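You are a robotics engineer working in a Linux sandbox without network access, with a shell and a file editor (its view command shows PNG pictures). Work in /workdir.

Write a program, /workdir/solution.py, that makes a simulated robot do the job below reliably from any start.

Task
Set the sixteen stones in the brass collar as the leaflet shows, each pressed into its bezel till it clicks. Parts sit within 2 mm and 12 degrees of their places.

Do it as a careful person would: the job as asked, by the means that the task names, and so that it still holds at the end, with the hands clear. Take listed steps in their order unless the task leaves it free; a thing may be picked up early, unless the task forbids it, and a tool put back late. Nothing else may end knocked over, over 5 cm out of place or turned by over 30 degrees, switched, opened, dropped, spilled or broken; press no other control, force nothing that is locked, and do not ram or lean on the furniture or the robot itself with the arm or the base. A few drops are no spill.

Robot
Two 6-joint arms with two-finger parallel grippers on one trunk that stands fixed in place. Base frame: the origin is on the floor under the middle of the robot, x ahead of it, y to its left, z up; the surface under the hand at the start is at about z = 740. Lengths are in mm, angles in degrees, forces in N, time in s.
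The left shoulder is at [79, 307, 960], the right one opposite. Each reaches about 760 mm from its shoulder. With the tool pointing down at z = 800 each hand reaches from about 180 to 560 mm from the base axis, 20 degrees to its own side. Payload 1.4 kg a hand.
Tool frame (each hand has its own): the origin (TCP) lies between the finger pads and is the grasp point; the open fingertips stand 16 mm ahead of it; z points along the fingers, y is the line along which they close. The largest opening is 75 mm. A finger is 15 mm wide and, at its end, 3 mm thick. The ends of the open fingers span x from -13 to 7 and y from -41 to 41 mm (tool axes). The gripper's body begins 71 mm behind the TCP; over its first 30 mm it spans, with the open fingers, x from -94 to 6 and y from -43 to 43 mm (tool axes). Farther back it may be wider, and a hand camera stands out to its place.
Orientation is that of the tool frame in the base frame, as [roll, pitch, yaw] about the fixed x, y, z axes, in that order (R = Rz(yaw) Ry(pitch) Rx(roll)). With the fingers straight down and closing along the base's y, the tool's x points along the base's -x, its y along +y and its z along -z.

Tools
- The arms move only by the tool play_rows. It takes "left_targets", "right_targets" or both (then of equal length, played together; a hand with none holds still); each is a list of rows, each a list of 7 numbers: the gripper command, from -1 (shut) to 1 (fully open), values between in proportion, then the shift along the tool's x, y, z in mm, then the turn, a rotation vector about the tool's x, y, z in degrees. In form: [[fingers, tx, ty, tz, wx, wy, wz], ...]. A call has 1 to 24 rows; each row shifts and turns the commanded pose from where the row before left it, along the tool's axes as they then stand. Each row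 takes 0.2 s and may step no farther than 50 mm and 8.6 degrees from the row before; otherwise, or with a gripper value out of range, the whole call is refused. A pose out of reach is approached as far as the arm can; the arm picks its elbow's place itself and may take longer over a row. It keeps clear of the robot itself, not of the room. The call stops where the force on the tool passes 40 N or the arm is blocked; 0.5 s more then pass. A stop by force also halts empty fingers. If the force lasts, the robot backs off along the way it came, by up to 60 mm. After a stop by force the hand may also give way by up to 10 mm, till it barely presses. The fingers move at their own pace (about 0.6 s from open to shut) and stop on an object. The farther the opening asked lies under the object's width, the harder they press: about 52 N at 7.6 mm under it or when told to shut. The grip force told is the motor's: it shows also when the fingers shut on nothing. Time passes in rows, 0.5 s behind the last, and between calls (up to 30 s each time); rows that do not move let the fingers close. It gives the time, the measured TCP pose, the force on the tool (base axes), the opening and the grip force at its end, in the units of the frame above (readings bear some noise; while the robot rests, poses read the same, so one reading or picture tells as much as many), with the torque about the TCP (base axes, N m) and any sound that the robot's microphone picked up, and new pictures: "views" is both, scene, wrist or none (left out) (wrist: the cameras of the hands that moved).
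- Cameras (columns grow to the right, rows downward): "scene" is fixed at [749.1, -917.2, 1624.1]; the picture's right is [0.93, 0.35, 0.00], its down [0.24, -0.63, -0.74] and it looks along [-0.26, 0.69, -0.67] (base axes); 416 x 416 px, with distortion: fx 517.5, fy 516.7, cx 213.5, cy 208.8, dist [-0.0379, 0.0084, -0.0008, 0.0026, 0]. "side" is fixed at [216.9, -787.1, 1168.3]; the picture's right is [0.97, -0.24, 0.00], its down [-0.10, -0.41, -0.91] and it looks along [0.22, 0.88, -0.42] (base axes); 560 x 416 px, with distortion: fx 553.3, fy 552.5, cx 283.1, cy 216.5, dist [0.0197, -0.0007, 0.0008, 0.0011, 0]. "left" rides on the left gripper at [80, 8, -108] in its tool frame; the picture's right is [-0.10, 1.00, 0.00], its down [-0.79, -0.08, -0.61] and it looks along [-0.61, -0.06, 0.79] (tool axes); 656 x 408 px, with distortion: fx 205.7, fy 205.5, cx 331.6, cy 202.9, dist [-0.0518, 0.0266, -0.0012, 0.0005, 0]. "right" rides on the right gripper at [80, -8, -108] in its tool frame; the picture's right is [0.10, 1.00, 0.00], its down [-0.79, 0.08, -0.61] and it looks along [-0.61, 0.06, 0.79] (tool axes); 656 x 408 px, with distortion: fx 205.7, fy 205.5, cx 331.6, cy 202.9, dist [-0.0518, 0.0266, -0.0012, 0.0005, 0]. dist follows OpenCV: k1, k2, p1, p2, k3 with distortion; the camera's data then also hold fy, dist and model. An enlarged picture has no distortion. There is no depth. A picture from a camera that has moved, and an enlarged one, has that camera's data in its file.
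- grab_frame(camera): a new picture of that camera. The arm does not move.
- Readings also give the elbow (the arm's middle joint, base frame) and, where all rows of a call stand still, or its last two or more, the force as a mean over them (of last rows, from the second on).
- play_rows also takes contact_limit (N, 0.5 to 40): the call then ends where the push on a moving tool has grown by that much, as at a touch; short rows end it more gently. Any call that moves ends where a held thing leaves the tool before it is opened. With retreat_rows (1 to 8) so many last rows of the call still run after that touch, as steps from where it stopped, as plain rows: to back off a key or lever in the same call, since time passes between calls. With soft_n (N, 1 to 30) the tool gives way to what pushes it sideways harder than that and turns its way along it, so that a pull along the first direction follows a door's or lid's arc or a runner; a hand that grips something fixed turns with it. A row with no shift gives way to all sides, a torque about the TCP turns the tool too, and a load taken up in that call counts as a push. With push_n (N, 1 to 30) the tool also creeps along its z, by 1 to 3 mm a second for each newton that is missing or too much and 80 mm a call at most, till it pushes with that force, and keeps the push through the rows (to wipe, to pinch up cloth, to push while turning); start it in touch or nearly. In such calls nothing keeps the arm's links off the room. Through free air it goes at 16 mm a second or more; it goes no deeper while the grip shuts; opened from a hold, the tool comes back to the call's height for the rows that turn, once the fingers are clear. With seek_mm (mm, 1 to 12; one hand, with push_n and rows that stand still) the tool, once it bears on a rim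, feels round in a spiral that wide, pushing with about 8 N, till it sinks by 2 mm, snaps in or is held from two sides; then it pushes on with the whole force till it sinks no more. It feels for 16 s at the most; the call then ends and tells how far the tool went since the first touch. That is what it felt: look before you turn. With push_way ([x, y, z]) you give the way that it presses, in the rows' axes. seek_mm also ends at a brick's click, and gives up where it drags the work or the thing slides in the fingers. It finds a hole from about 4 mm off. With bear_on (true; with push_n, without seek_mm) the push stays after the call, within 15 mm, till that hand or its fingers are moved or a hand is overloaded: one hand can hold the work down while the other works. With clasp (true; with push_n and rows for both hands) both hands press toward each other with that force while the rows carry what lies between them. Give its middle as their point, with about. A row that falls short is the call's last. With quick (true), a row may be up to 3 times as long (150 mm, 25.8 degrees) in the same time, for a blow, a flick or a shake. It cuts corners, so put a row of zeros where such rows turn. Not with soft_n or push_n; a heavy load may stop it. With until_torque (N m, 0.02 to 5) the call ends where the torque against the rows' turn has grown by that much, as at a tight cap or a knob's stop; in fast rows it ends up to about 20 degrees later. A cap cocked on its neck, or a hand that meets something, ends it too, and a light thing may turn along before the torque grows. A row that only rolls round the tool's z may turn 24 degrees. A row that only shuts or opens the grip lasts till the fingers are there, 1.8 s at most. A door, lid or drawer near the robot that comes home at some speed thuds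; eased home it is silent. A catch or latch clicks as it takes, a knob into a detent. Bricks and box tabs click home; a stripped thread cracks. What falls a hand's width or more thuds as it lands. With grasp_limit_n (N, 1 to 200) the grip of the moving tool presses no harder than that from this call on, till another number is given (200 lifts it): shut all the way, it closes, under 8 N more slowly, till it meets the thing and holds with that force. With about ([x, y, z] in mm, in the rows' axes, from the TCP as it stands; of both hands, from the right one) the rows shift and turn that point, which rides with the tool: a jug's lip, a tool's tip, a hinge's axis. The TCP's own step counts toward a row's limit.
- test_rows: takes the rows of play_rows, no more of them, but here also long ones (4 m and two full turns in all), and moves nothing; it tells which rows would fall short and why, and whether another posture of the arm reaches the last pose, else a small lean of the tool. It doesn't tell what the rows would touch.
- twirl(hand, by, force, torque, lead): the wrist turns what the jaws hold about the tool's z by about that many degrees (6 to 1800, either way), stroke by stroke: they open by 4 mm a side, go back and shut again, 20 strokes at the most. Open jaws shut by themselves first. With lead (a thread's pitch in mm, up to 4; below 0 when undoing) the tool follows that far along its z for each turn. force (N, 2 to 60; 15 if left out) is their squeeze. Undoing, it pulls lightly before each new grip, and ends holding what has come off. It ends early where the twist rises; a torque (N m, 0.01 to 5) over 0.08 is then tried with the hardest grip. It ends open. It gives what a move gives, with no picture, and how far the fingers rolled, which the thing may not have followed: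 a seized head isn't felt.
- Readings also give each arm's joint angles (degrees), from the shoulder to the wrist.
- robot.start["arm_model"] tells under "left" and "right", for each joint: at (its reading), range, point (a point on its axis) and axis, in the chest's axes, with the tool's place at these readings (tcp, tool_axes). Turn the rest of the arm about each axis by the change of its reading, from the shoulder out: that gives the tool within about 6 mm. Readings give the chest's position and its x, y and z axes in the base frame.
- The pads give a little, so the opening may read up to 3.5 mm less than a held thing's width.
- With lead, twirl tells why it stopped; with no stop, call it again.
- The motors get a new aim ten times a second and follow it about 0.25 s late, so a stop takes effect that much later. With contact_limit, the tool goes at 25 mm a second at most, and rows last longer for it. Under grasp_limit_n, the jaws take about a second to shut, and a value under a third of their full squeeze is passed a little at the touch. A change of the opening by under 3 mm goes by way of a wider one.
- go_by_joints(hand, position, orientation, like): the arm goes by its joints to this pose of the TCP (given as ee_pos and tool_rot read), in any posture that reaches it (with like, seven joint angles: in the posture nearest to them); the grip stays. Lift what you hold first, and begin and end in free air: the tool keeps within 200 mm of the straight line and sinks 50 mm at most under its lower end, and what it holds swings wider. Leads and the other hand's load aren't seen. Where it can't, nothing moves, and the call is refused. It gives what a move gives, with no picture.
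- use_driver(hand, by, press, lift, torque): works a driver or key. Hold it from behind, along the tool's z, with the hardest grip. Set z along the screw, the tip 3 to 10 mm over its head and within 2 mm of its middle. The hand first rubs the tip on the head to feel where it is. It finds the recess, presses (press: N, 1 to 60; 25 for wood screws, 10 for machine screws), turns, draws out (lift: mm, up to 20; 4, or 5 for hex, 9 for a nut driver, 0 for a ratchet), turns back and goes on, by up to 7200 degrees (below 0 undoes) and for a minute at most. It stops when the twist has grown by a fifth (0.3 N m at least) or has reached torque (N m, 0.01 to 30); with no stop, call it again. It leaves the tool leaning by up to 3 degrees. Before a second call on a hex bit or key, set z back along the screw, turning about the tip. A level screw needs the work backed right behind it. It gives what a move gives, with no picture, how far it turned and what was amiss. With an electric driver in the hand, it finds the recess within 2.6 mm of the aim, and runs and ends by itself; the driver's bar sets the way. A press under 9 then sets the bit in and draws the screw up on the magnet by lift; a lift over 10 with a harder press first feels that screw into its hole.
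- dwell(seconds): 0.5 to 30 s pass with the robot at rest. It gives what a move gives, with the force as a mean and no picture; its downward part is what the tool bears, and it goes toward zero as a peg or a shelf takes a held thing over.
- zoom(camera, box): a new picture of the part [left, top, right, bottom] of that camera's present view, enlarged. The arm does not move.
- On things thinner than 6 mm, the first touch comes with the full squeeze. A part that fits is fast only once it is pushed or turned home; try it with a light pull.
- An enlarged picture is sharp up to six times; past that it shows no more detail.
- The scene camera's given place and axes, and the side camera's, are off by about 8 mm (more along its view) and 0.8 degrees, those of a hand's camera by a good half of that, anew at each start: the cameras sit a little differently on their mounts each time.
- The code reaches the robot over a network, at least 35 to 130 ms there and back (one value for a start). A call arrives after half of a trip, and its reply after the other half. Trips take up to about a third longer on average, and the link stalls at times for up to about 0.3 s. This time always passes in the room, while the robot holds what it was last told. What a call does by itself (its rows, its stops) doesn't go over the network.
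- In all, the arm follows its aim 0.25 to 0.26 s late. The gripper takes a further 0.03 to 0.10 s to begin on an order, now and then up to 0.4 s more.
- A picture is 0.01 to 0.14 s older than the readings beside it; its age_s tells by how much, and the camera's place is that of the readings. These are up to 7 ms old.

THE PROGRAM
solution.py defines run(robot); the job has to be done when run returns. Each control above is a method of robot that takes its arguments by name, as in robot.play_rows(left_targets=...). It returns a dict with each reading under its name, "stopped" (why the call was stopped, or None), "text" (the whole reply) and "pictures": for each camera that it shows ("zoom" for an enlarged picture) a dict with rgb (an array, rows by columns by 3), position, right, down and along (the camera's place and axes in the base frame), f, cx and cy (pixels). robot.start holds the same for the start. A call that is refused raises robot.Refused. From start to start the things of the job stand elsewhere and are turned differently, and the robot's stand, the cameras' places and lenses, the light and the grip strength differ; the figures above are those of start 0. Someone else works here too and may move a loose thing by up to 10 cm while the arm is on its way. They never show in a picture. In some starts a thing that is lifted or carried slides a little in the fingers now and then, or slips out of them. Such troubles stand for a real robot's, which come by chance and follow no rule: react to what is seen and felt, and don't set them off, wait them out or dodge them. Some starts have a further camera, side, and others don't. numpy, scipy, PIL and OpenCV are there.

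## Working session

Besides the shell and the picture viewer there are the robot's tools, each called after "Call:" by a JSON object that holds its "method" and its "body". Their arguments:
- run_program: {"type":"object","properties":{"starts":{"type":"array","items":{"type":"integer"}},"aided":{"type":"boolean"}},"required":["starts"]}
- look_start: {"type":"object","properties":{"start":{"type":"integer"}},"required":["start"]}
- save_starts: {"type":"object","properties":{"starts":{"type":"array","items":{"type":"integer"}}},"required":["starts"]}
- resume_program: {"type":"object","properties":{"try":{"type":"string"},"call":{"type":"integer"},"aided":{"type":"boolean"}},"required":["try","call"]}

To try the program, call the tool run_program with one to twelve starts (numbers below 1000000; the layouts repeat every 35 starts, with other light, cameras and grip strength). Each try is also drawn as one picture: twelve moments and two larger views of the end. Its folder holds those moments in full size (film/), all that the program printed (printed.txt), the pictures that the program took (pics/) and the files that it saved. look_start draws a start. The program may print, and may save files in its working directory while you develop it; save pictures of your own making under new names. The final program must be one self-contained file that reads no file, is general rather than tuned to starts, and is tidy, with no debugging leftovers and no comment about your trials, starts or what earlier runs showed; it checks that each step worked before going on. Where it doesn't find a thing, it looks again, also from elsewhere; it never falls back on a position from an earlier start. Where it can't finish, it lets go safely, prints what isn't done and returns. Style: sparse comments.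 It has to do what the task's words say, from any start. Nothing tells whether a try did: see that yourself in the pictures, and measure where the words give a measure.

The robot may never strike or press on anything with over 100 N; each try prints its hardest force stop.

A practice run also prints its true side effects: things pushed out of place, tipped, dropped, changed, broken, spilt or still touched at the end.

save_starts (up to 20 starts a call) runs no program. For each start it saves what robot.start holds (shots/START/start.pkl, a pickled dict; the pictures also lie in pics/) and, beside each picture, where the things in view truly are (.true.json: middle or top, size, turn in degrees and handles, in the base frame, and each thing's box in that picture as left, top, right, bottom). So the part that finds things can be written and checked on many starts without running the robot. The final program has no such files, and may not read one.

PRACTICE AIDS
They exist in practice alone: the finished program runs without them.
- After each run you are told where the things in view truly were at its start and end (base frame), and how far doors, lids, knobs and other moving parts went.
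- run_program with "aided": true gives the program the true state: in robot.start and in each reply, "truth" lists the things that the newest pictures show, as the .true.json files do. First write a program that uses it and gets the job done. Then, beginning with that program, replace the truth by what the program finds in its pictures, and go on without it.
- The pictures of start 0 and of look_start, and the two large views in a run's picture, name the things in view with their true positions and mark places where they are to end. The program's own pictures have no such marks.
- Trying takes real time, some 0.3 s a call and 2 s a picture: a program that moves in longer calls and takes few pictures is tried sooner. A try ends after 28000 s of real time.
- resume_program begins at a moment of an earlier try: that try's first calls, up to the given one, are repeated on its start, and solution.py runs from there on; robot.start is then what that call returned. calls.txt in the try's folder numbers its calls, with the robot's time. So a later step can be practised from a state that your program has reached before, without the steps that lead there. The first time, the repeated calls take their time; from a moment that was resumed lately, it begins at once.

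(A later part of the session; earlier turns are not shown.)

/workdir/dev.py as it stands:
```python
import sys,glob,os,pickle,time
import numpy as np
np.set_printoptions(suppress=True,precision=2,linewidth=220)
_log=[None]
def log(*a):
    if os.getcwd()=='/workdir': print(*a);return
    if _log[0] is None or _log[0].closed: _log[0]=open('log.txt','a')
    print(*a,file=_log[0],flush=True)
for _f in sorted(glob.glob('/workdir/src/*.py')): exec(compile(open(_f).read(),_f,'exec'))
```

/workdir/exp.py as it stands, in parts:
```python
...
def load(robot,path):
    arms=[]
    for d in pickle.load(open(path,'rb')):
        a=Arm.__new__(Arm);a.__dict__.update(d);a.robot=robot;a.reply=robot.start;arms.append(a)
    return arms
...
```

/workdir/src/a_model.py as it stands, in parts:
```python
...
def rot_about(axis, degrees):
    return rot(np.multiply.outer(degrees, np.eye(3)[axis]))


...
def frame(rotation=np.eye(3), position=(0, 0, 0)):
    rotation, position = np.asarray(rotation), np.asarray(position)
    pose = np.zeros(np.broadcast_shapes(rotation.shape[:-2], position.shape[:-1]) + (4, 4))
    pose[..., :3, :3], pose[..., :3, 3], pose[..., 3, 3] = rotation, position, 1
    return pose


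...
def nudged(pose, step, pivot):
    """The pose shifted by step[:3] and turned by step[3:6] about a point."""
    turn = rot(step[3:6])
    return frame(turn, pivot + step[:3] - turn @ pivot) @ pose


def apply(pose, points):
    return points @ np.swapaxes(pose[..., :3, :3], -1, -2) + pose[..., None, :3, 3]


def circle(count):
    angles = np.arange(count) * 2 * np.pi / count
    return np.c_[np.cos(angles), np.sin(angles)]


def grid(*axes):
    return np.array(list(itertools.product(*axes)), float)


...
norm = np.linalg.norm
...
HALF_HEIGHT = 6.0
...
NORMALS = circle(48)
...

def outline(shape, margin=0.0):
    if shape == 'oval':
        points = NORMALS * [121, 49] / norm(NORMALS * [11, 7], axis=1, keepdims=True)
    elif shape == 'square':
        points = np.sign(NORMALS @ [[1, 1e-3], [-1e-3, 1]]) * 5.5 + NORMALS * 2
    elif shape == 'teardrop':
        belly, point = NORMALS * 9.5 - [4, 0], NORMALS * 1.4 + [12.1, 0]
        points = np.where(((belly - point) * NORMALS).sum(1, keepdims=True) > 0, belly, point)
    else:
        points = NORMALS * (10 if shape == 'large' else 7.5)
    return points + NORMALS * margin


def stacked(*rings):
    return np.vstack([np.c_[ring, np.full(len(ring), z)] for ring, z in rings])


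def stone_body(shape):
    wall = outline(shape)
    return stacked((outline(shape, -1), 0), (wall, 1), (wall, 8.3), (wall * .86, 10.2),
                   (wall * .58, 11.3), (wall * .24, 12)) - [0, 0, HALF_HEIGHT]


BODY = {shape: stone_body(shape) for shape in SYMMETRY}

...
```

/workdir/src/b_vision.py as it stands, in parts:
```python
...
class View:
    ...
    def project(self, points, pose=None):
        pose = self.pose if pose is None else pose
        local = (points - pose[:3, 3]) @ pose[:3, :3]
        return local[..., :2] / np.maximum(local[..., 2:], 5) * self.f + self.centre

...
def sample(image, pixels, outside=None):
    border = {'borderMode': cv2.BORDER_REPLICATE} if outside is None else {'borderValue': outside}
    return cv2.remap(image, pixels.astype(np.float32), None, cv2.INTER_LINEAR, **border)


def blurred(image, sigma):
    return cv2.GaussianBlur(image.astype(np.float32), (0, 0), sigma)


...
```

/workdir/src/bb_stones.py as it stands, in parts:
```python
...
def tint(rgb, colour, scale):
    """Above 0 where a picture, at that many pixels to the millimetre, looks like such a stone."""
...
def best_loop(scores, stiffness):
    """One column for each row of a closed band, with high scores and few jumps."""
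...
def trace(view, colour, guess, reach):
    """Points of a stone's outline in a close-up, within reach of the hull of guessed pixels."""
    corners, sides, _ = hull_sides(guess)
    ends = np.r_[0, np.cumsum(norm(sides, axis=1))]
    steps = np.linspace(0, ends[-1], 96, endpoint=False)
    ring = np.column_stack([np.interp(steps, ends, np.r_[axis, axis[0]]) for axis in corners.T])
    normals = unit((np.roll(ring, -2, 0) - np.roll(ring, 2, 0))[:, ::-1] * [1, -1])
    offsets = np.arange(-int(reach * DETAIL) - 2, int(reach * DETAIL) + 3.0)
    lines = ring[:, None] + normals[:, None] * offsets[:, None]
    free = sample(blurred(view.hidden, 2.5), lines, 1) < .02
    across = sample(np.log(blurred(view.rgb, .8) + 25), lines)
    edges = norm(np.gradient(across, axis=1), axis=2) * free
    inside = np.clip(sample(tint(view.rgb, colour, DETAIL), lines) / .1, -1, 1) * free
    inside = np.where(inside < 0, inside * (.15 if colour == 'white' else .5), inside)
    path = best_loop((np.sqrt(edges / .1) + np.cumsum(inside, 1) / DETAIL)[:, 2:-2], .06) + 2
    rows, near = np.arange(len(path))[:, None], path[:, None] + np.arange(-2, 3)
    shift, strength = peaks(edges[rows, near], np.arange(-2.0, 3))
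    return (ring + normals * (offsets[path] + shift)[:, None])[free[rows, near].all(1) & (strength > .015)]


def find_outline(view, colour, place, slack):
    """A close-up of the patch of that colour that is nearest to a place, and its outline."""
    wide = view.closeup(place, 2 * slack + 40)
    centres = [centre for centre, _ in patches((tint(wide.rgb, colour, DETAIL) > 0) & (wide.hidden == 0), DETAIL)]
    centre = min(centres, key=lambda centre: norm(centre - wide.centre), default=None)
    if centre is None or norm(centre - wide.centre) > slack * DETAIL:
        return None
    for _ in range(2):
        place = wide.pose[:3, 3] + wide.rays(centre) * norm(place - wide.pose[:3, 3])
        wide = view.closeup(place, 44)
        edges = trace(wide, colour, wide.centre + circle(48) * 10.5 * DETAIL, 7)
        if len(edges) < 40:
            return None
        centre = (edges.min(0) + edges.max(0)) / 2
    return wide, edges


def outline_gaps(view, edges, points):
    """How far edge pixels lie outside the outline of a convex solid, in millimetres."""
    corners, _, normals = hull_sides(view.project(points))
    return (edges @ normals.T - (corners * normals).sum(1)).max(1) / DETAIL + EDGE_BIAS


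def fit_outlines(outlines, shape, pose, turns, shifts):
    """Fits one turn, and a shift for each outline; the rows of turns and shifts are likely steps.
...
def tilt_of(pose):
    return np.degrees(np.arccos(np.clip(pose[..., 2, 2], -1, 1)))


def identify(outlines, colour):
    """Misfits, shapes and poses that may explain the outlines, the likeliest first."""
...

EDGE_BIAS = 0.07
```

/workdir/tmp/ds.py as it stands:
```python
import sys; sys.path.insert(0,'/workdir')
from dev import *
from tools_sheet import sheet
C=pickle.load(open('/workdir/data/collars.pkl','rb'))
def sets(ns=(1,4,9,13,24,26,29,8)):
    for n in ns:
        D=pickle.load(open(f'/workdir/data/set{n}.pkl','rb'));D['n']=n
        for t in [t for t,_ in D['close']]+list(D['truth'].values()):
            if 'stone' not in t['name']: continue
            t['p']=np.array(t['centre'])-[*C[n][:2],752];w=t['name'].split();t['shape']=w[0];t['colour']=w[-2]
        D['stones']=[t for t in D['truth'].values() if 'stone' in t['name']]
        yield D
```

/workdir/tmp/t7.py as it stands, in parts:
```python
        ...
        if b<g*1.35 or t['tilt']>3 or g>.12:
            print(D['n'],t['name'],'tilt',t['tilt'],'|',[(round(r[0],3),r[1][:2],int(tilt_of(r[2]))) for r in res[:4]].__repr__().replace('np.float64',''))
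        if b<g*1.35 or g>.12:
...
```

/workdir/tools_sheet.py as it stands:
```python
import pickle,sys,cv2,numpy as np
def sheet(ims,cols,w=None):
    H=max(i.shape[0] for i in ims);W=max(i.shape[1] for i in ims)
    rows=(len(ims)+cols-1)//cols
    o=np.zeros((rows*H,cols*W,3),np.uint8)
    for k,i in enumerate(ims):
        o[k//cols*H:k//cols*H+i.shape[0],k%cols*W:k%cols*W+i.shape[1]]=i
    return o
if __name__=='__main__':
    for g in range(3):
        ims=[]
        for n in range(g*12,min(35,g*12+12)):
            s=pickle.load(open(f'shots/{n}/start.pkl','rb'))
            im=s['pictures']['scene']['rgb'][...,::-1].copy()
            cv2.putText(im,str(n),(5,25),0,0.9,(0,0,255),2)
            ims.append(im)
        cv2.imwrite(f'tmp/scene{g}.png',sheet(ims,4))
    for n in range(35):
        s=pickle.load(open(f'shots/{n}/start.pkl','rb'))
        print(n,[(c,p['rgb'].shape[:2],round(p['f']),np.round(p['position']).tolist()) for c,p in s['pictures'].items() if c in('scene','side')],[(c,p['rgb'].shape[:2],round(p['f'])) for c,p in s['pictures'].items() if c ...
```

View /workdir/tmp/a.png

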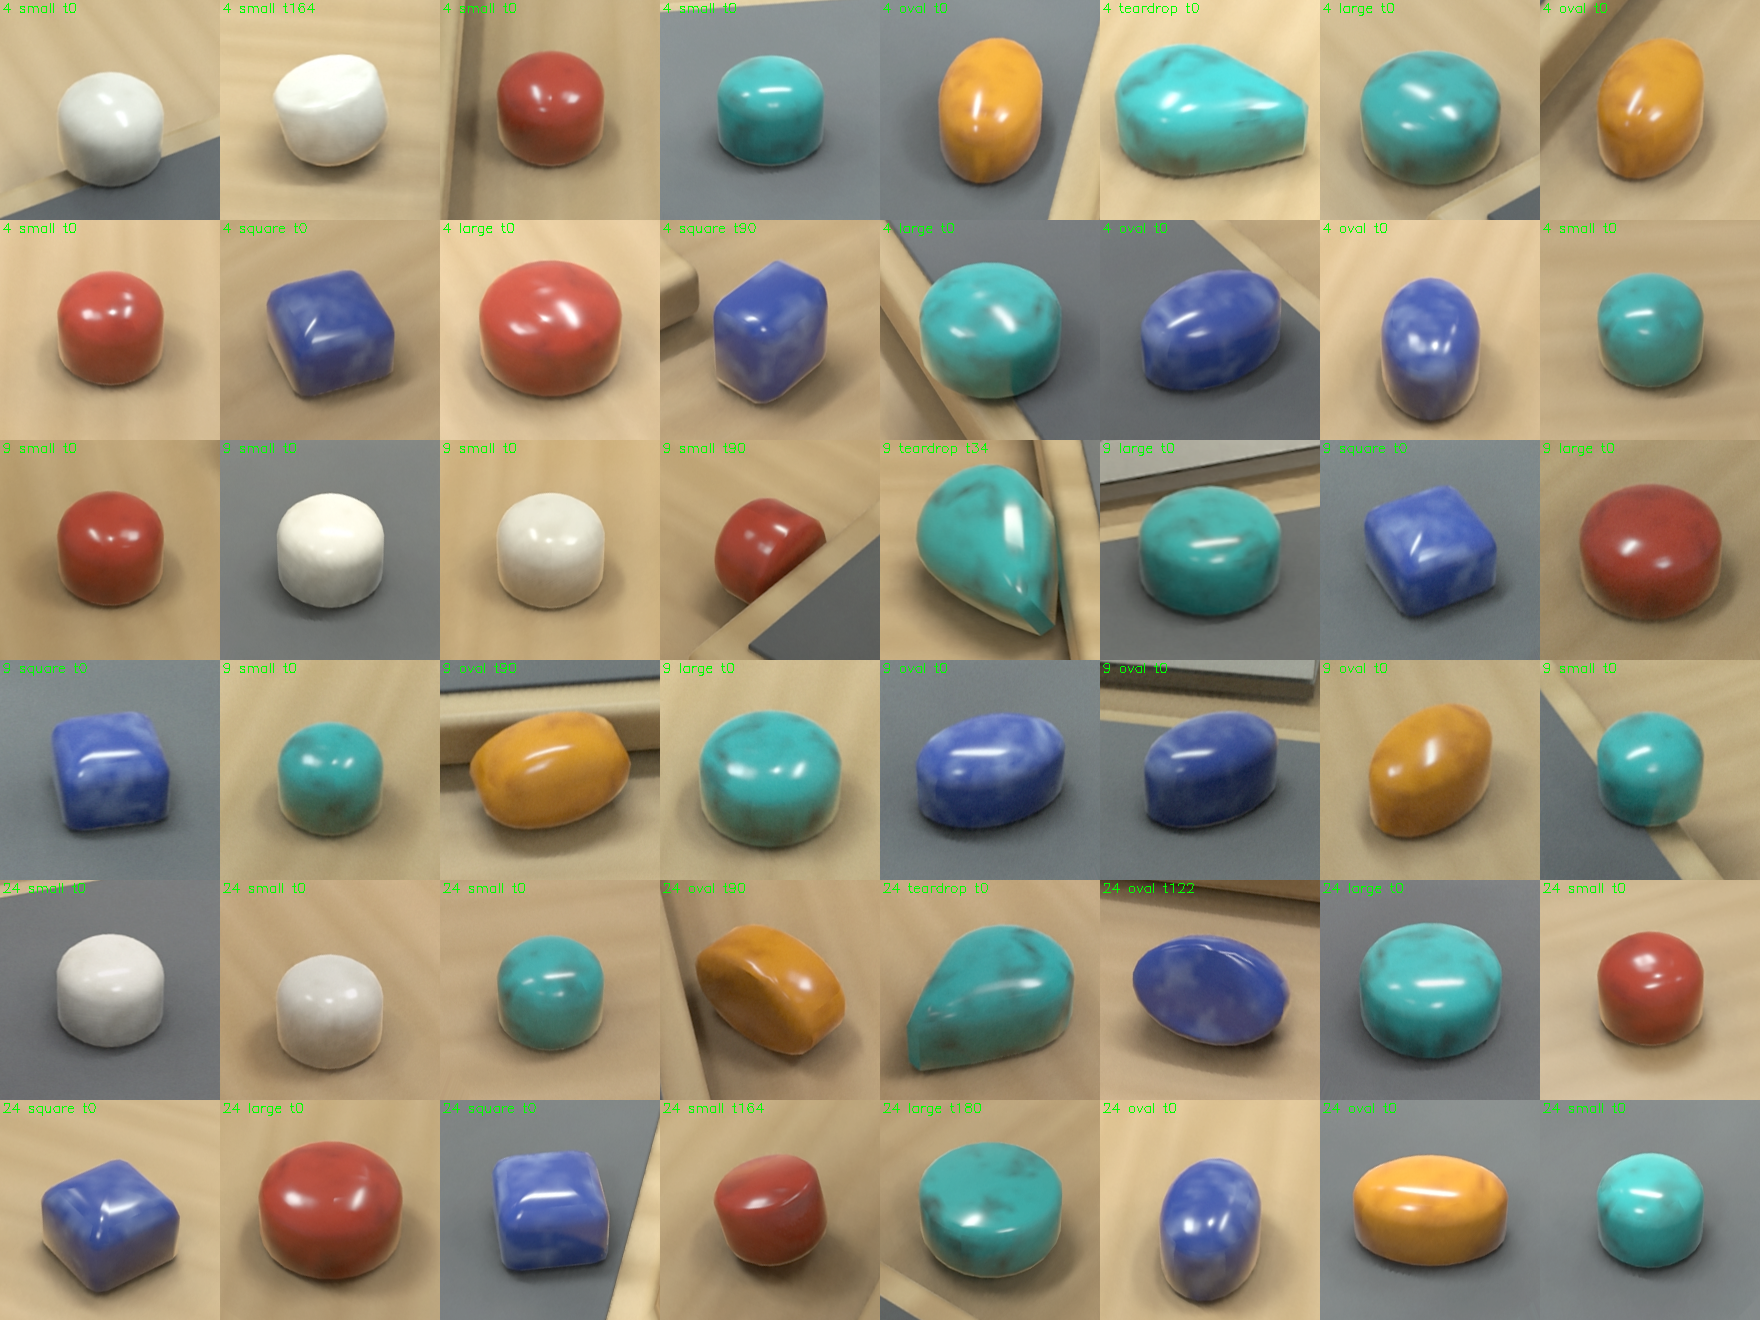

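```bash
cd /workdir; python - <<'E'
s=open('src/bb_stones.py').read()
s=s.replace("""    inside = np.where(inside < 0, inside * (.15 if colour == 'white' else .5), inside)
    path = best_loop((np.sqrt(edges / .1) + np.cumsum(inside, 1) / DETAIL)[:, 2:-2], .06) + 2
""","""    inside = np.where(inside < 0, inside * P[0], inside * P[1])
    path = best_loop((np.sqrt(edges / .1) + np.cumsum(inside, 1) / DETAIL)[:, 2:-2], P[2]) + 2
""")
s+="\nP=[.03,1,.04]  #D\n"
open('src/bb_stones.py','w').write(s)
E
cd tmp; cat > t8.py <<'E'
from ds import *
ims=[];rng=np.random.default_rng(0)
for D in sets(tuple(map(int,sys.argv[1:]))):
    for t,V in D['close']:
        v=V[0]
        o=find_outline(v,t['colour'],t['p'],20)
        if o is None: continue
        im=o[0].rgb[...,::-1].copy()
        im=(255*(im/255.)**.7).astype(np.uint8)
        for q in o[1]: cv2.circle(im,np.round(q*8).astype(int),6,(255,0,255),-1,cv2.LINE_AA,3)
        im=im[44:-44,44:-44].copy()
        cv2.putText(im,f"{D['n']} {t['shape']} t{t['tilt']}",(2,12),0,.45,(0,255,0),1);ims.append(im)
cv2.imwrite('a.png',sheet(ims[:48],8))
E
python t8.py 4 9 24
```

```text
(no output)
```

View /workdir/tmp/a.png

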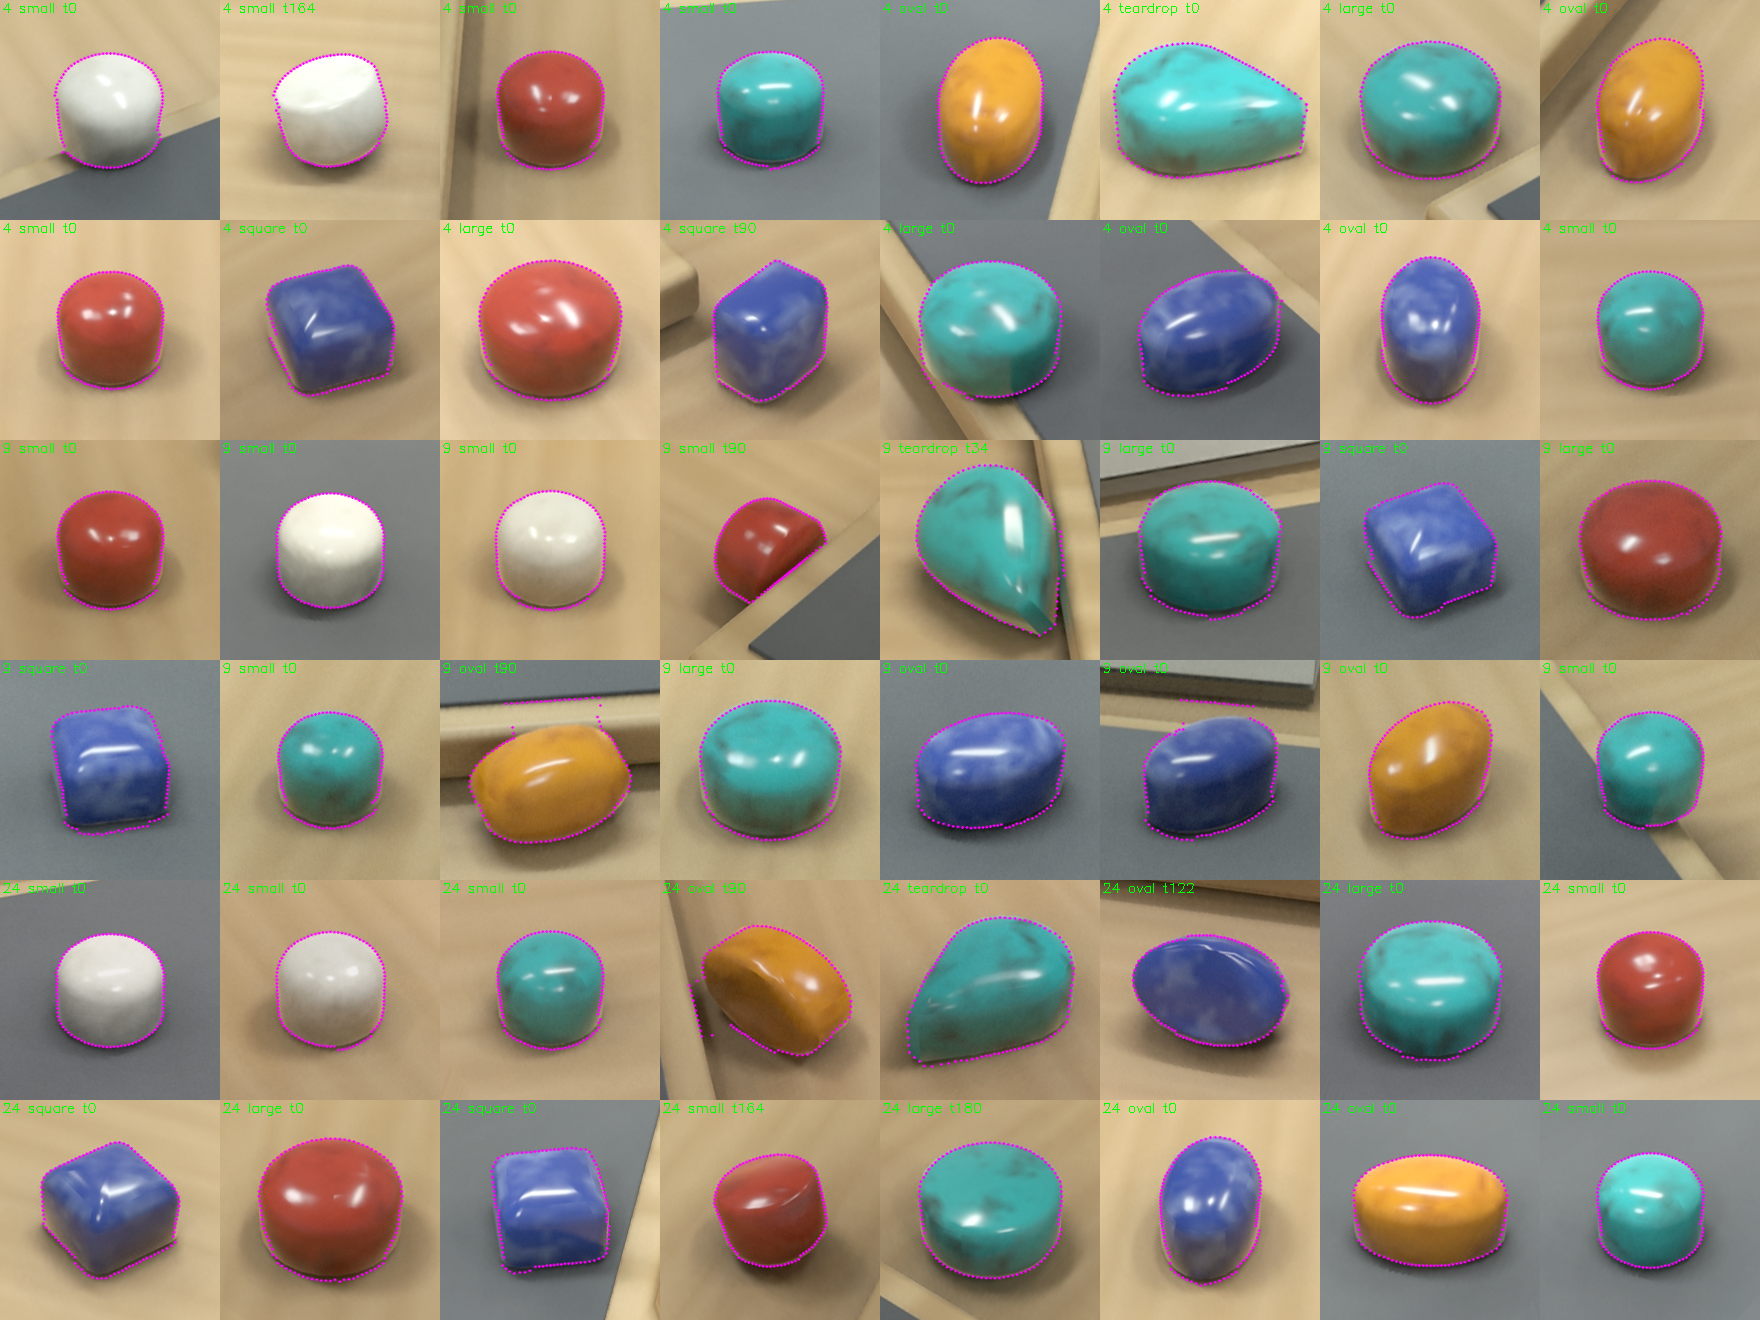

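```bash
cd /workdir; python - <<'E'
s=open('src/bb_stones.py').read()
a=s.index("    across = sample(np.log(blurred(view.rgb, .8) + 25), lines)");b=s.index("    rows, near = ")
s=s[:a]+"""    slopes = np.gradient(sample(np.log(blurred(view.rgb, P[5]) + 25), lines), axis=1)
    lighter = slopes.mean(2, keepdims=True)
    edges = norm(np.dstack([slopes - lighter, np.maximum(-lighter * P[3], lighter * P[4])]), axis=2) * free
    inside = np.clip(sample(tint(view.rgb, colour, DETAIL), lines) / .1, -1, 1) * free
    mirroring = np.interp(normals[:, 1:], (-.6, .2), (P[6], P[0]))
    inside = np.where(inside < 0, inside * mirroring, inside * P[1])
    path = best_loop((np.sqrt(edges / .1) + np.cumsum(inside, 1) / DETAIL)[:, 2:-2], P[2]) + 2
"""+s[b:]
s=s.replace("P=[.03,1,.04]","P=[.03,1,.04,2.5,.3,.8,.4]")
s=s.replace("""        centre = (edges.min(0) + edges.max(0)) / 2
    return wide, edges""","""        centre = (edges.min(0) + edges.max(0)) / 2
    return wide, trace(wide, colour, edges, 2)""")
open('src/bb_stones.py','w').write(s)
E
cd tmp; cat > mk.py <<'E'
from ds import *
out=[]
for D in sets():
    for t,V in D['close']:
        O=[find_outline(v,t['colour'],t['p'],20) for v in V]
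        if any(o is None for o in O): print(D['n'],t['name']);continue
        t['n']=D['n'];out.append((t,O))
pickle.dump(out,open('cl.pkl','wb'));print(len(out),out[0][0])
E
python mk.py
cat > t9.py <<'E'
from ds import *
import dev
CL=pickle.load(open('cl.pkl','rb'))
def tr(v,c):
    e=trace(v,c,v.centre+circle(48)*10.5*DETAIL,7);return v,trace(v,c,e,2)
def flatfit(O,s,flip,yaws):
    place=O[0][0].pose[:3,3]+O[0][0].pose[:3,2]*O[0][0].f/DETAIL
    R=[rot_about(2,y)@rot_about(0,180*flip) for y in yaws]
    sh=np.array([O[0][0].pose[:3,0]*3,O[0][0].pose[:3,1]*3,O[0][0].pose[:3,2]*3])
    return min((fit_outlines(O,s,frame(r,place),np.array([[0,0,10.]]),sh) for r in R),key=lambda r:r[1])
def ev(sub,flip=True):
    R=[]
    for t,O in sub:
        o=tr(O[0][0],t['colour']);y=[t['turn']]
        p,m=flatfit([o],t['shape'],0,y);f=flatfit([o],t['shape'],1,y)[1] if flip else 1
        R.append((m,f/m))
    R=np.array(R);return np.r_[R[:,0].mean(),np.percentile(R[:,0],[50,90]),np.percentile(R[:,1],[0,5,25,50])]
UP=[c for c in CL if c[0]['tilt']<2]
if __name__=='__main__':
    np.set_printoptions(precision=3)
    base=list(P);t0=time.time();print(base,ev(UP),time.time()-t0)
    for i,vals in((0,(0,.12)),(1,(.4,)),(2,(.1,.25)),(3,(1.5,4)),(4,(0,1)),(5,(.5,1.2))):
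        for x in vals:
            P[:]=base;P[i]=x;print(i,x,ev(UP))
E
python t9.py
```

```text
128 {'name': 'small round red stone', 'centre': [465.0, 492.0, 746.0], 'size': [15.0, 15.0, 12.0], 'yaw': 71.0, 'tilt': 0, 'foot_top_z': [740.0, 752.0], 'p': array([-121.,  336.,   -6.]), 'shape': 'small', 'colour': 'red', 'n': 1}Traceback (most recent call last):
  File "/workdir/tmp/t9.py", line 21, in <module>
    base=list(P);t0=time.time();print(base,ev(UP),time.time()-t0)
                                           ~~^^^^
  File "/workdir/tmp/t9.py", line 14, in ev
    o=tr(O[0][0],t['colour']);y=[t['turn']]
                                 ~^^^^^^^^
KeyError: 'turn'
```

```bash
cd /workdir/tmp; sed -i "s/t\['turn'\]/t['yaw']/" t9.py; python t9.py
```

```text
[0.03, 1, 0.04, 2.5, 0.3, 0.8, 0.4] [0.09  0.083 0.114 0.4   1.038 1.274 1.411] 5.036897420883179
0 0 [0.092 0.083 0.114 0.4   1.038 1.283 1.411]
0 0.12 [0.092 0.085 0.127 0.413 1.054 1.259 1.372]
1 0.4 [0.09  0.083 0.114 0.4   1.051 1.267 1.41 ]
2 0.1 [0.088 0.082 0.11  0.399 1.043 1.268 1.411]
2 0.25 [0.087 0.081 0.112 0.395 1.047 1.275 1.401]
3 1.5 [0.088 0.084 0.114 0.428 1.061 1.271 1.394]
3 4 [0.097 0.085 0.123 0.354 1.022 1.215 1.375]
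4 0 [0.091 0.084 0.115 0.305 1.039 1.261 1.384]
4 1 [0.1   0.086 0.133 0.29  0.958 1.172 1.343]
5 0.5 [0.087 0.079 0.104 0.581 1.074 1.295 1.419]
5 1.2 [0.096 0.09  0.118 0.428 1.058 1.243 1.345]
```

```bash
cd /workdir/tmp; sed -i 's/P=\[.03,1,.04,2.5,.3,.8,.4\]/P=[.03,1,.15,2,.3,.5,.4]/' ../src/bb_stones.py; cat > t10.py <<'E'
from t9 import *
import matplotlib; matplotlib.use('Agg'); import matplotlib.pyplot as plt
fig,ax=plt.subplots(5,2,figsize=(16,12))
for t,O in UP:
  for v,_ in O:
    o=tr(v,t['colour']);p,m=flatfit([o],t['shape'],0,[t['yaw']]);g=outline_gaps(*o,apply(p[0],BODY[t['shape']]))
    c=o[0].project(p[0][:3,3]);d=o[1]-c;a=np.degrees(np.arctan2(d[:,0],-d[:,1]));k=list(SYMMETRY).index(t['shape'])
    col={'white':'gray','teal':'c'}.get(t['colour'],t['colour'])
    ax[k,0].plot(a,g,'.',ms=1.5,color=col)
    X=apply(p[0],BODY[t['shape']]);i=norm(v.project(X)[None]-o[1][:,None],axis=2).argmin(1);B=BODY[t['shape']][i]
    ax[k,1].plot(B[:,2]+np.random.rand(len(B))*.6-.3,g,'.',ms=1.5,color=col)
for a in ax.ravel(): a.set_ylim(-.6,.6);a.grid()
plt.tight_layout();plt.savefig('a.png',dpi=90)
E
python t10.py
```

```text
Traceback (most recent call last):
  File "/workdir/tmp/t10.py", line 2, in <module>
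    import matplotlib; matplotlib.use('Agg'); import matplotlib.pyplot as plt
    ^^^^^^^^^^^^^^^^^
ModuleNotFoundError: No module named 'matplotlib'
```

View /workdir/tmp/a.png

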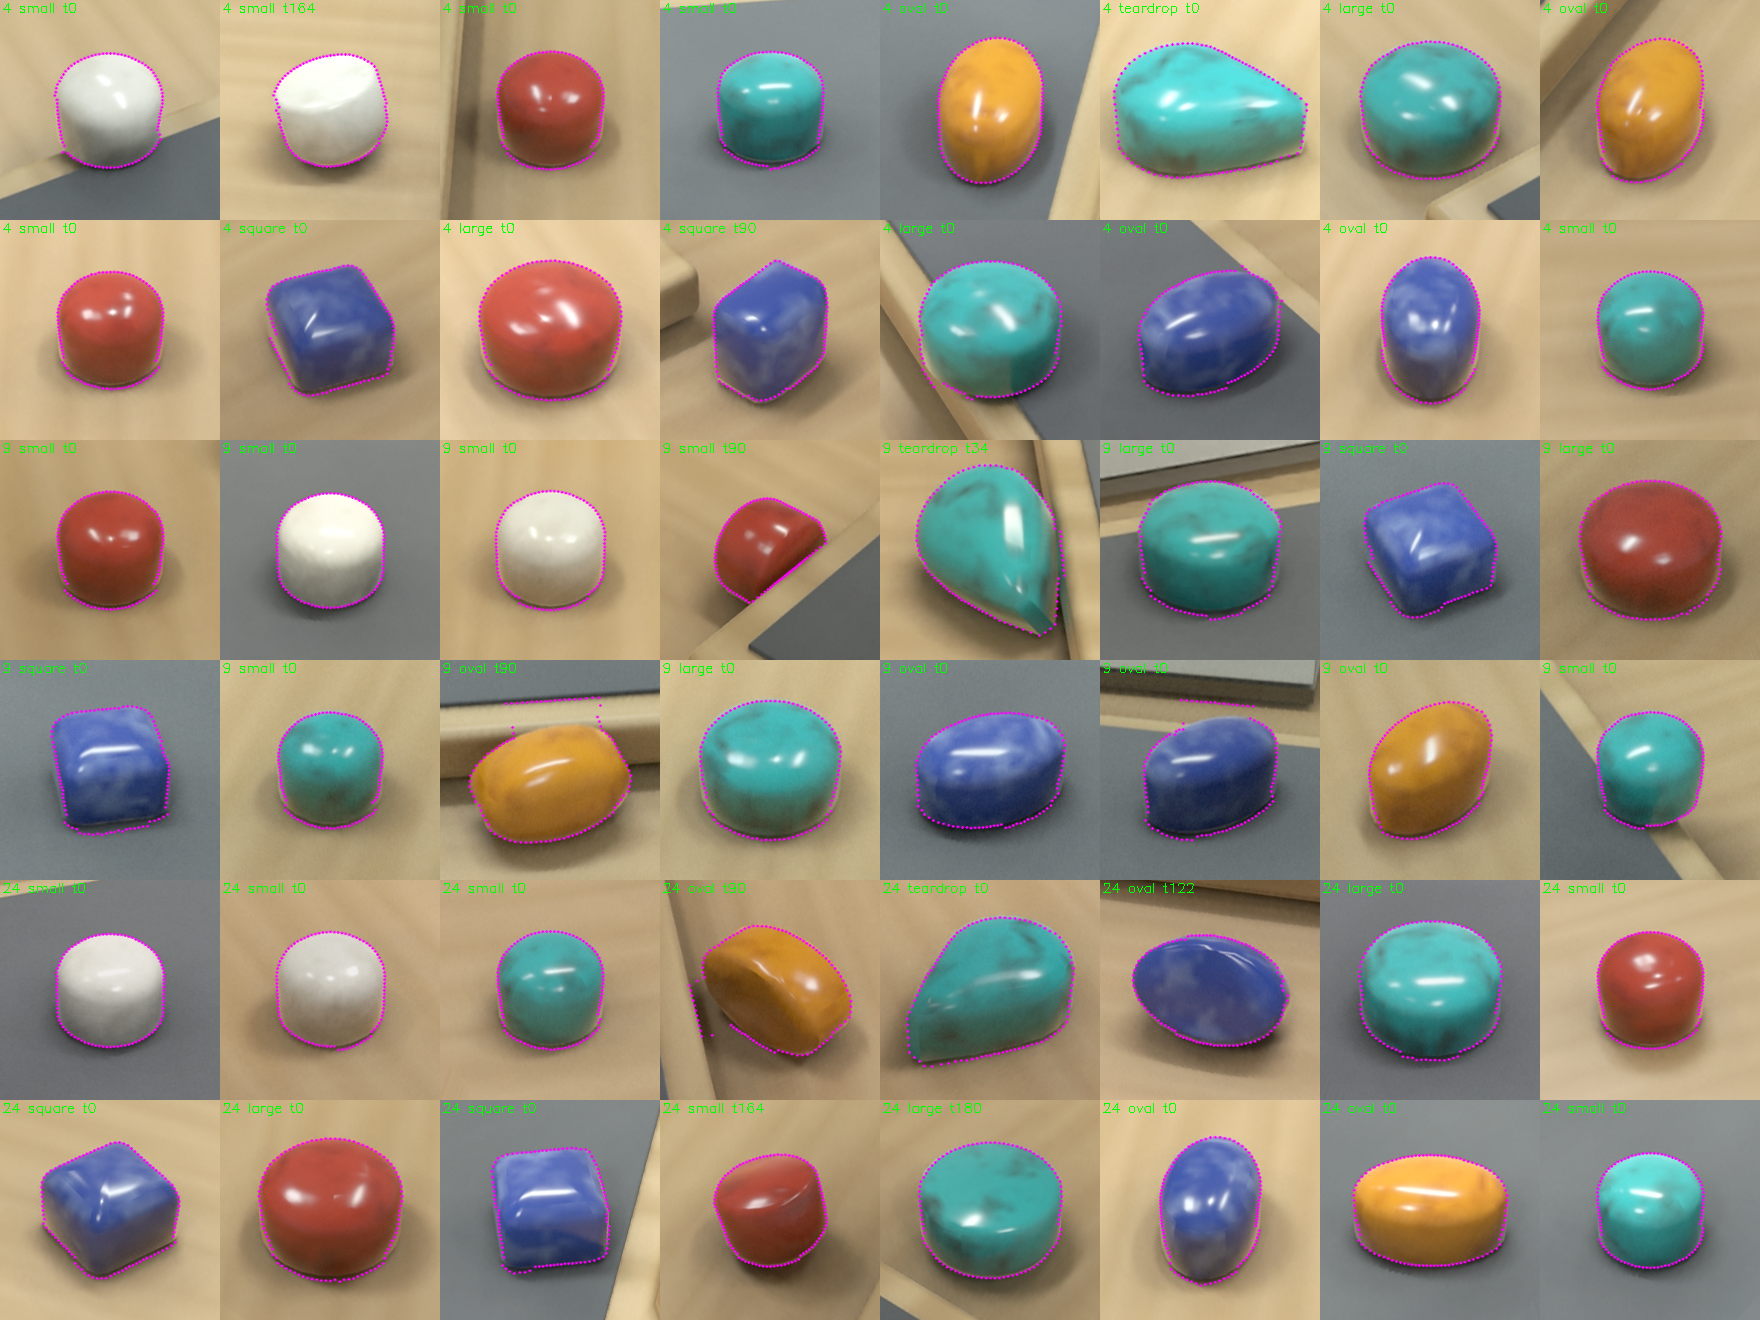

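```bash
cd /workdir/tmp; cat > t10.py <<'E'
from t9 import *
H,W=150,600;im=np.full((5*H,2*W,3),255,np.uint8)
for k in range(5):
    for y in(-.4,-.2,0,.2,.4): cv2.line(im,(0,int(k*H+H/2-y*H)),(2*W,int(k*H+H/2-y*H)),(200,200,200) if y else (0,0,0))
    cv2.putText(im,list(SYMMETRY)[k],(5,k*H+14),0,.5,(0,0,0))
def dot(x,g,k,col):
    for a,b in zip(x,g):
        if abs(b)<.5: cv2.circle(im,(int(a),int(k*H+H/2-b*H)),1,col,-1)
for t,O in UP:
  for v,_ in O[:1]:
    o=tr(v,t['colour']);p,m=flatfit([o],t['shape'],0,[t['yaw']]);g=outline_gaps(*o,apply(p[0],BODY[t['shape']]))
    c=o[0].project(p[0][:3,3]);d=o[1]-c;a=np.degrees(np.arctan2(d[:,0],-d[:,1]));k=list(SYMMETRY).index(t['shape'])
    col={'white':(120,120,120),'teal':(180,180,0),'red':(0,0,255),'blue':(255,0,0),'orange':(0,150,255)}[t['colour']]
    dot((a+180)/360*W*.98,g,k,col)
    X=apply(p[0],BODY[t['shape']]);i=norm(v.project(X)[None]-o[1][:,None],axis=2).argmin(1);B=BODY[t['shape']][i]
    b=np.degrees(np.arctan2(B[:,1],B[:,0]))+np.random.randn(len(B))*2
    dot(W+(b+180)/360*W*.98,g,k,col)
cv2.imwrite('a.png',im)
E
python t10.py
```

```text
(no output)
```

View /workdir/tmp/a.png

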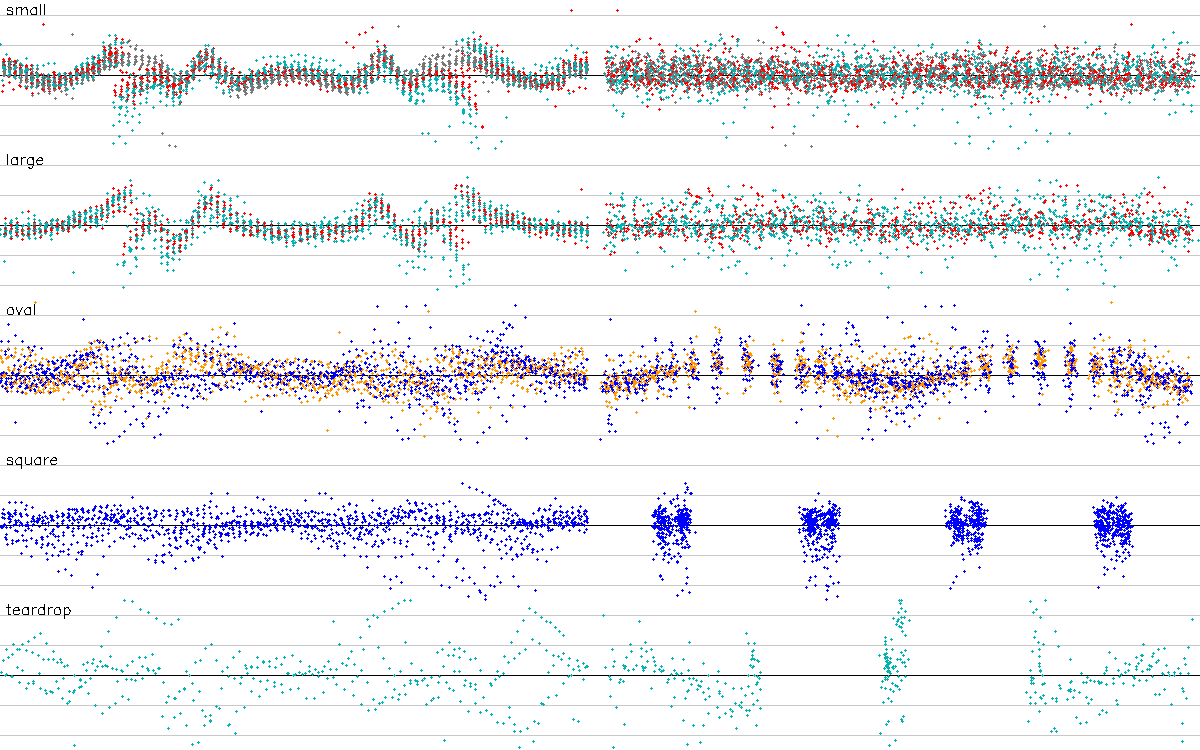

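```bash
cd /workdir/tmp; cat > t11.py <<'E'
from t9 import *
def outl(shape,m,x):
    if shape=='oval': pts=NORMALS*[(11+x[12])**2,(7+x[13])**2]/norm(NORMALS*[11+x[12],7+x[13]],axis=1,keepdims=True)
    elif shape=='square': pts=np.sign(NORMALS@[[1,1e-3],[-1e-3,1]])*(7.5+x[15]-x[14])+NORMALS*x[14]
    elif shape=='teardrop':
        belly=NORMALS*x[16]-[13.5-x[16],0];point=np.c_[np.full(48,x[17]),np.sign(NORMALS[:,1]+1e-6)*x[18]]
        pts=np.where(((belly-point)*NORMALS).sum(1,keepdims=True)>0,belly,point)
    else: pts=NORMALS*(10 if shape=='large' else 7.5)
    return pts+NORMALS*m
def body(shape,x):
    w=outl(shape,0,x);c=np.array([x[19],0])*(shape=='teardrop')
    return stacked((outl(shape,-x[0],x),0),(w,x[1]),(w,x[2]),(c+(w-c)*x[3],x[4]),(c+(w-c)*x[5],x[6]),(c+(w-c)*x[7],x[8]),(c+(w-c)*x[9],x[10]))-[0,0,6]
x0=np.array([1,1,8,.95,9.2,.84,10.3,.58,11.3,.24,12,0, 0,0,2,0,9.5,13.5,1.2,0.])
sg=np.array([.5,.5,1,.02,1,.02,1,.03,1,.05,.5,.1,.3,.3,1,.3,.5,.5,.5,2])
S=[]
for t,O in CL:
    oo=[tr(v,t['colour']) for v,_ in O]
    if t['tilt']<2:
        for o in oo:
            p,m=flatfit([o],t['shape'],0,[t['yaw']]);S.append([o,t['shape'],p[0],0])
    else:
        res=[r for r in identify(oo,t['colour']) if r[1]==t['shape'] and abs(tilt_of(r[2])-t['tilt'])<15]
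        if res and res[0][0]<.13:
            ps,m=fit_outlines(oo,t['shape'],res[0][2],np.eye(3)*10,np.eye(3)*4)
            for o,p in zip(oo,ps): S.append([o,t['shape'],p,1])
print(len(S),sum(s[3] for s in S))
x=x0.copy()
for it in range(7):
    A=np.diag(1/sg**2)*.05;b=A@(x0-x);tot=[]
    Bs={s:[body(s,x+e*1e-2*sg) for e in np.vstack([np.zeros(len(x)),np.eye(len(x))])] for s in SYMMETRY}
    keep=[]
    for s in S:
        o,sh,p,free=s;B=Bs[sh];r=outline_gaps(*o,apply(p,B[0]))+x[11]
        Jx=np.array([(outline_gaps(*o,apply(p,Bk))+x[11]-r)/(1e-2*sg[k]) for k,Bk in enumerate(B[1:])]).T;Jx[:,11]=1
        E=np.eye(6)*[4,4,4,10*free+.01,10*free+.01,10]
        Jp=np.array([(outline_gaps(*o,apply(nudged(p,e*.003,p[:3,3]),B[0]))+x[11]-r)/.003 for e in E]).T
        w=1/(1+(r/.1)**2)*(3 if free else 1);H=Jp.T@(Jp*w[:,None])+np.eye(6)*.02;K=np.linalg.solve(H,(Jp*w[:,None]).T)
        Jr=Jx-Jp@(K@Jx);rr=r-Jp@(K@r);A+=Jr.T@(Jr*w[:,None]);b-=Jr.T@(rr*w);tot.append(np.sqrt(np.mean(np.log1p((r/.15)**2)))*.15);keep.append((K@r,K@Jx,E))
    dx=np.linalg.solve(A,b)*.8;x+=dx
    for s,(kr,kj,E) in zip(S,keep): s[2]=nudged(s[2],-(kr+kj@dx)@E,s[2][:3,3])
    if it in(0,5,6): print(np.mean(tot).round(4),[np.mean([m for m,s in zip(tot,S) if s[1]==k]).round(3) for k in SYMMETRY],x)
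E
python t11.py | sed 's/np.float64//g'
```

```text
252 30
0.08 [(0.065), (0.069), (0.096), (0.088), (0.135)] [ 0.96  1.02  7.92  0.95  9.23  0.84 10.28  0.57 11.33  0.24 12.08 -0.03 -0.14 -0.    2.24  0.01  9.58 13.58  1.35 -0.29]
0.0682 [(0.058), (0.067), (0.074), (0.072), (0.112)] [ 1.    1.11  7.87  0.94  9.35  0.81 10.46  0.58 11.35  0.26 12.15 -0.02 -0.28 -0.02  2.53  0.01  9.59 13.46  1.55 -0.75]
0.068 [(0.058), (0.067), (0.074), (0.072), (0.112)] [ 1.    1.11  7.88  0.94  9.37  0.8  10.49  0.57 11.36  0.26 12.15 -0.02 -0.29 -0.02  2.54  0.01  9.58 13.43  1.55 -0.7 ]
```

```bash
cd /workdir; python - <<'E'
s=open('src/a_model.py').read()
a=s.index("def outline(shape");b=s.index("BODY = {")
s=s[:a]+'''def outline(shape, margin=0.0):
    if shape == 'oval':
        points = NORMALS * np.square([10.8, 7]) / norm(NORMALS * [10.8, 7], axis=1, keepdims=True)
    elif shape == 'square':
        points = np.sign(NORMALS @ [[1, 1e-3], [-1e-3, 1]]) * 5 + NORMALS * 2.5
    elif shape == 'teardrop':
        belly, point = NORMALS * 9.55 - [3.95, 0], np.where(NORMALS[:, 1:] > 0, [13.45, 1.5], [13.45, -1.5])
        points = np.where(((belly - point) * NORMALS).sum(1, keepdims=True) > 0, belly, point)
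    else:
        points = NORMALS * (10 if shape == 'large' else 7.5)
    return points + NORMALS * margin


def stacked(*rings):
    return np.vstack([np.c_[ring, np.full(len(ring), z)] for ring, z in rings])


def stone_body(shape):
    wall = outline(shape)
    dome = [(wall * np.cos(angle), 7.9 + 4.3 * np.sin(angle)) for angle in np.radians([0, 19, 37, 55, 75])]
    return stacked((outline(shape, -1), 0), (wall, 1.1), *dome) - [0, 0, HALF_HEIGHT]


'''+s[b:]
open('src/a_model.py','w').write(s)
s=open('src/bb_stones.py').read().replace("EDGE_BIAS = 0.07","EDGE_BIAS = 0.05");open('src/bb_stones.py','w').write(s)
E
cd tmp; python mk.py >/dev/null; cat > t7.py <<'E'
from t9 import *
ims=[];R=[];t0=time.time();n=0
for t,O in CL:
    res=identify(O,t['colour'])
    if not res: print(t['n'],t['name'],'no fit');continue
    m,s,p=res[0];tl=tilt_of(p)
    good=[r for r in res if r[1]==t['shape'] and abs(tilt_of(r[2])-t['tilt'])<14];bad=[r for r in res if not(r[1]==t['shape'] and abs(tilt_of(r[2])-t['tilt'])<40)]
    g=good[0][0] if good else 9;b=bad[0][0] if bad else 9
    flat=[r for r in res if r[1]==t['shape'] and tilt_of(r[2])<.5]
    R.append((g,b,t['tilt'],flat[0][0] if flat else 9))
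    if (b<g*1.3 or t['tilt']>3 or g>.12) and n<40:
        n+=1;print(t['n'],t['shape'],t['colour'],t['tilt'],'|',' '.join(f"{r[0]:.3f}{r[1][:2]}{tilt_of(r[2]):.0f}" for r in res[:4]),'ang',int(np.degrees(np.arccos(O[0][0].pose[:3,2]@O[1][0].pose[:3,2]))))
    if b<g*1.3 or g>.12:
        for v,e in O:
            im=v.rgb[...,::-1].copy()
            for q in e: cv2.circle(im,np.round(q*8).astype(int),6,(255,0,255),-1,cv2.LINE_AA,3)
            im=im[44:-44,44:-44].copy();cv2.putText(im,f"{t['n']} t{t['tilt']}",(2,12),0,.45,(0,255,0),1);ims.append(im)
R=np.array(R);print(len(R),'good',np.percentile(R[:,0],[10,50,90]),'ratio',np.percentile(R[:,1]/R[:,0],[0,5,10,50]),'flat/free',np.percentile((R[:,3]/R[:,0])[R[:,2]<3],[50,90,100]),(time.time()-t0)/len(R))
cv2.imwrite('/workdir/tmp/a.png',sheet(ims[:32],8))
E
python t7.py
```

```text
1 teardrop teal 171 | 0.115te170 0.139te9 0.197te0 0.223te101 ang 75
1 square blue 0 | 0.084sq1 0.086sq0 0.103sq178 0.179sq120 ang 61
1 small teal 0 | 0.045sm89 0.061sm2 0.062sm0 0.105sm178 ang 0
4 small white 164 | 0.078sm165 0.090sm114 0.115sm15 0.163sm0 ang 0
4 small teal 0 | 0.056sm3 0.067sm0 0.067sm67 0.095sm171 ang 0
4 teardrop teal 0 | 0.105te1 0.107te0 0.118te178 0.223te95 ang 61
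4 square blue 90 | 0.113sq91 0.150ov93 0.200sq147 0.202sq33 ang 61
4 oval blue 0 | 0.158ov106 0.163sq124 0.165ov142 0.168ov36 ang 62
9 small red 90 | 0.106sm93 0.133sm43 0.134sm137 0.195sm0 ang 62
9 teardrop teal 34 | 0.110te32 0.143te47 0.148te139 0.211te0 ang 30
9 large teal 0 | 0.077la72 0.085la1 0.087la0 0.105la180 ang 0
9 oval orange 90 | 0.056ov90 0.138ov20 0.142ov160 0.178ov0 ang 61
9 oval blue 0 | 0.084ov8 0.099ov62 0.102ov0 0.120ov177 ang 0
13 square blue 164 | 0.095sq166 0.116sq14 0.182sq0 0.193sq70 ang 60
13 small white 180 | 0.049sm179 0.089sm1 0.089sm0 0.132sm108 ang 47
13 teardrop teal 0 | 0.096te0 0.101te180 0.161te87 0.185te39 ang 0
13 large teal 0 | 0.094la1 0.096la0 0.112la179 0.169la51 ang 72
13 small teal 126 | 0.079sm126 0.079sm126 0.099sm55 0.170sm0 ang 61
24 oval orange 90 | 0.071ov89 0.165ov20 0.171ov160 0.201ov0 ang 62
24 teardrop teal 0 | 0.092te0 0.092te0 0.115te179 0.195te148 ang 83
24 oval blue 122 | 0.105ov60 0.139ov144 0.142ov35 0.182ov0 ang 62
24 small red 164 | 0.068sm165 0.091sm16 0.133sm102 0.146sm0 ang 74
24 large teal 180 | 0.064la179 0.088la0 0.152la51 0.152la51 ang 61
26 oval orange 0 | 0.060ov3 0.061ov0 0.075ov90 0.104ov177 ang 0
26 teardrop teal 179 | 0.092te179 0.107te1 0.109te0 0.224te104 ang 61
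26 square blue 0 | 0.089sq0 0.089sq0 0.109sq180 0.177sq121 ang 61
26 oval blue 0 | 0.119ov3 0.126ov0 0.135ov175 0.162ov105 ang 73
29 teardrop teal 54 | 0.107te54 0.107te54 0.122te124 ang 62
29 large teal 90 | 0.088la90 0.113la59 0.134la122 0.180te85 ang 74
29 small teal 0 | 0.065sm1 0.067sm0 0.077sm88 0.102sm178 ang 0
8 square blue 0 | 0.083sq0 0.084sq0 0.106sq179 0.186ov92 ang 62
8 teardrop teal 0 | 0.117te0 0.117te0 0.120te178 0.173te45 ang 55
8 square blue 0 | 0.098sq0 0.099sq0 0.115sq179 0.190sq145 ang 61
8 oval blue 0 | 0.097ov2 0.100ov0 0.118ov176 0.151ov106 ang 61
8 oval orange 48 | 0.100ov49 0.101ov49 0.134ov137 0.236ov0 ang 62
128 good [0.04 0.06 0.1 ] ratio [0.01 1.13 1.18 1.59] flat/free [1.   1.03 1.22] 0.3507434520870447
```

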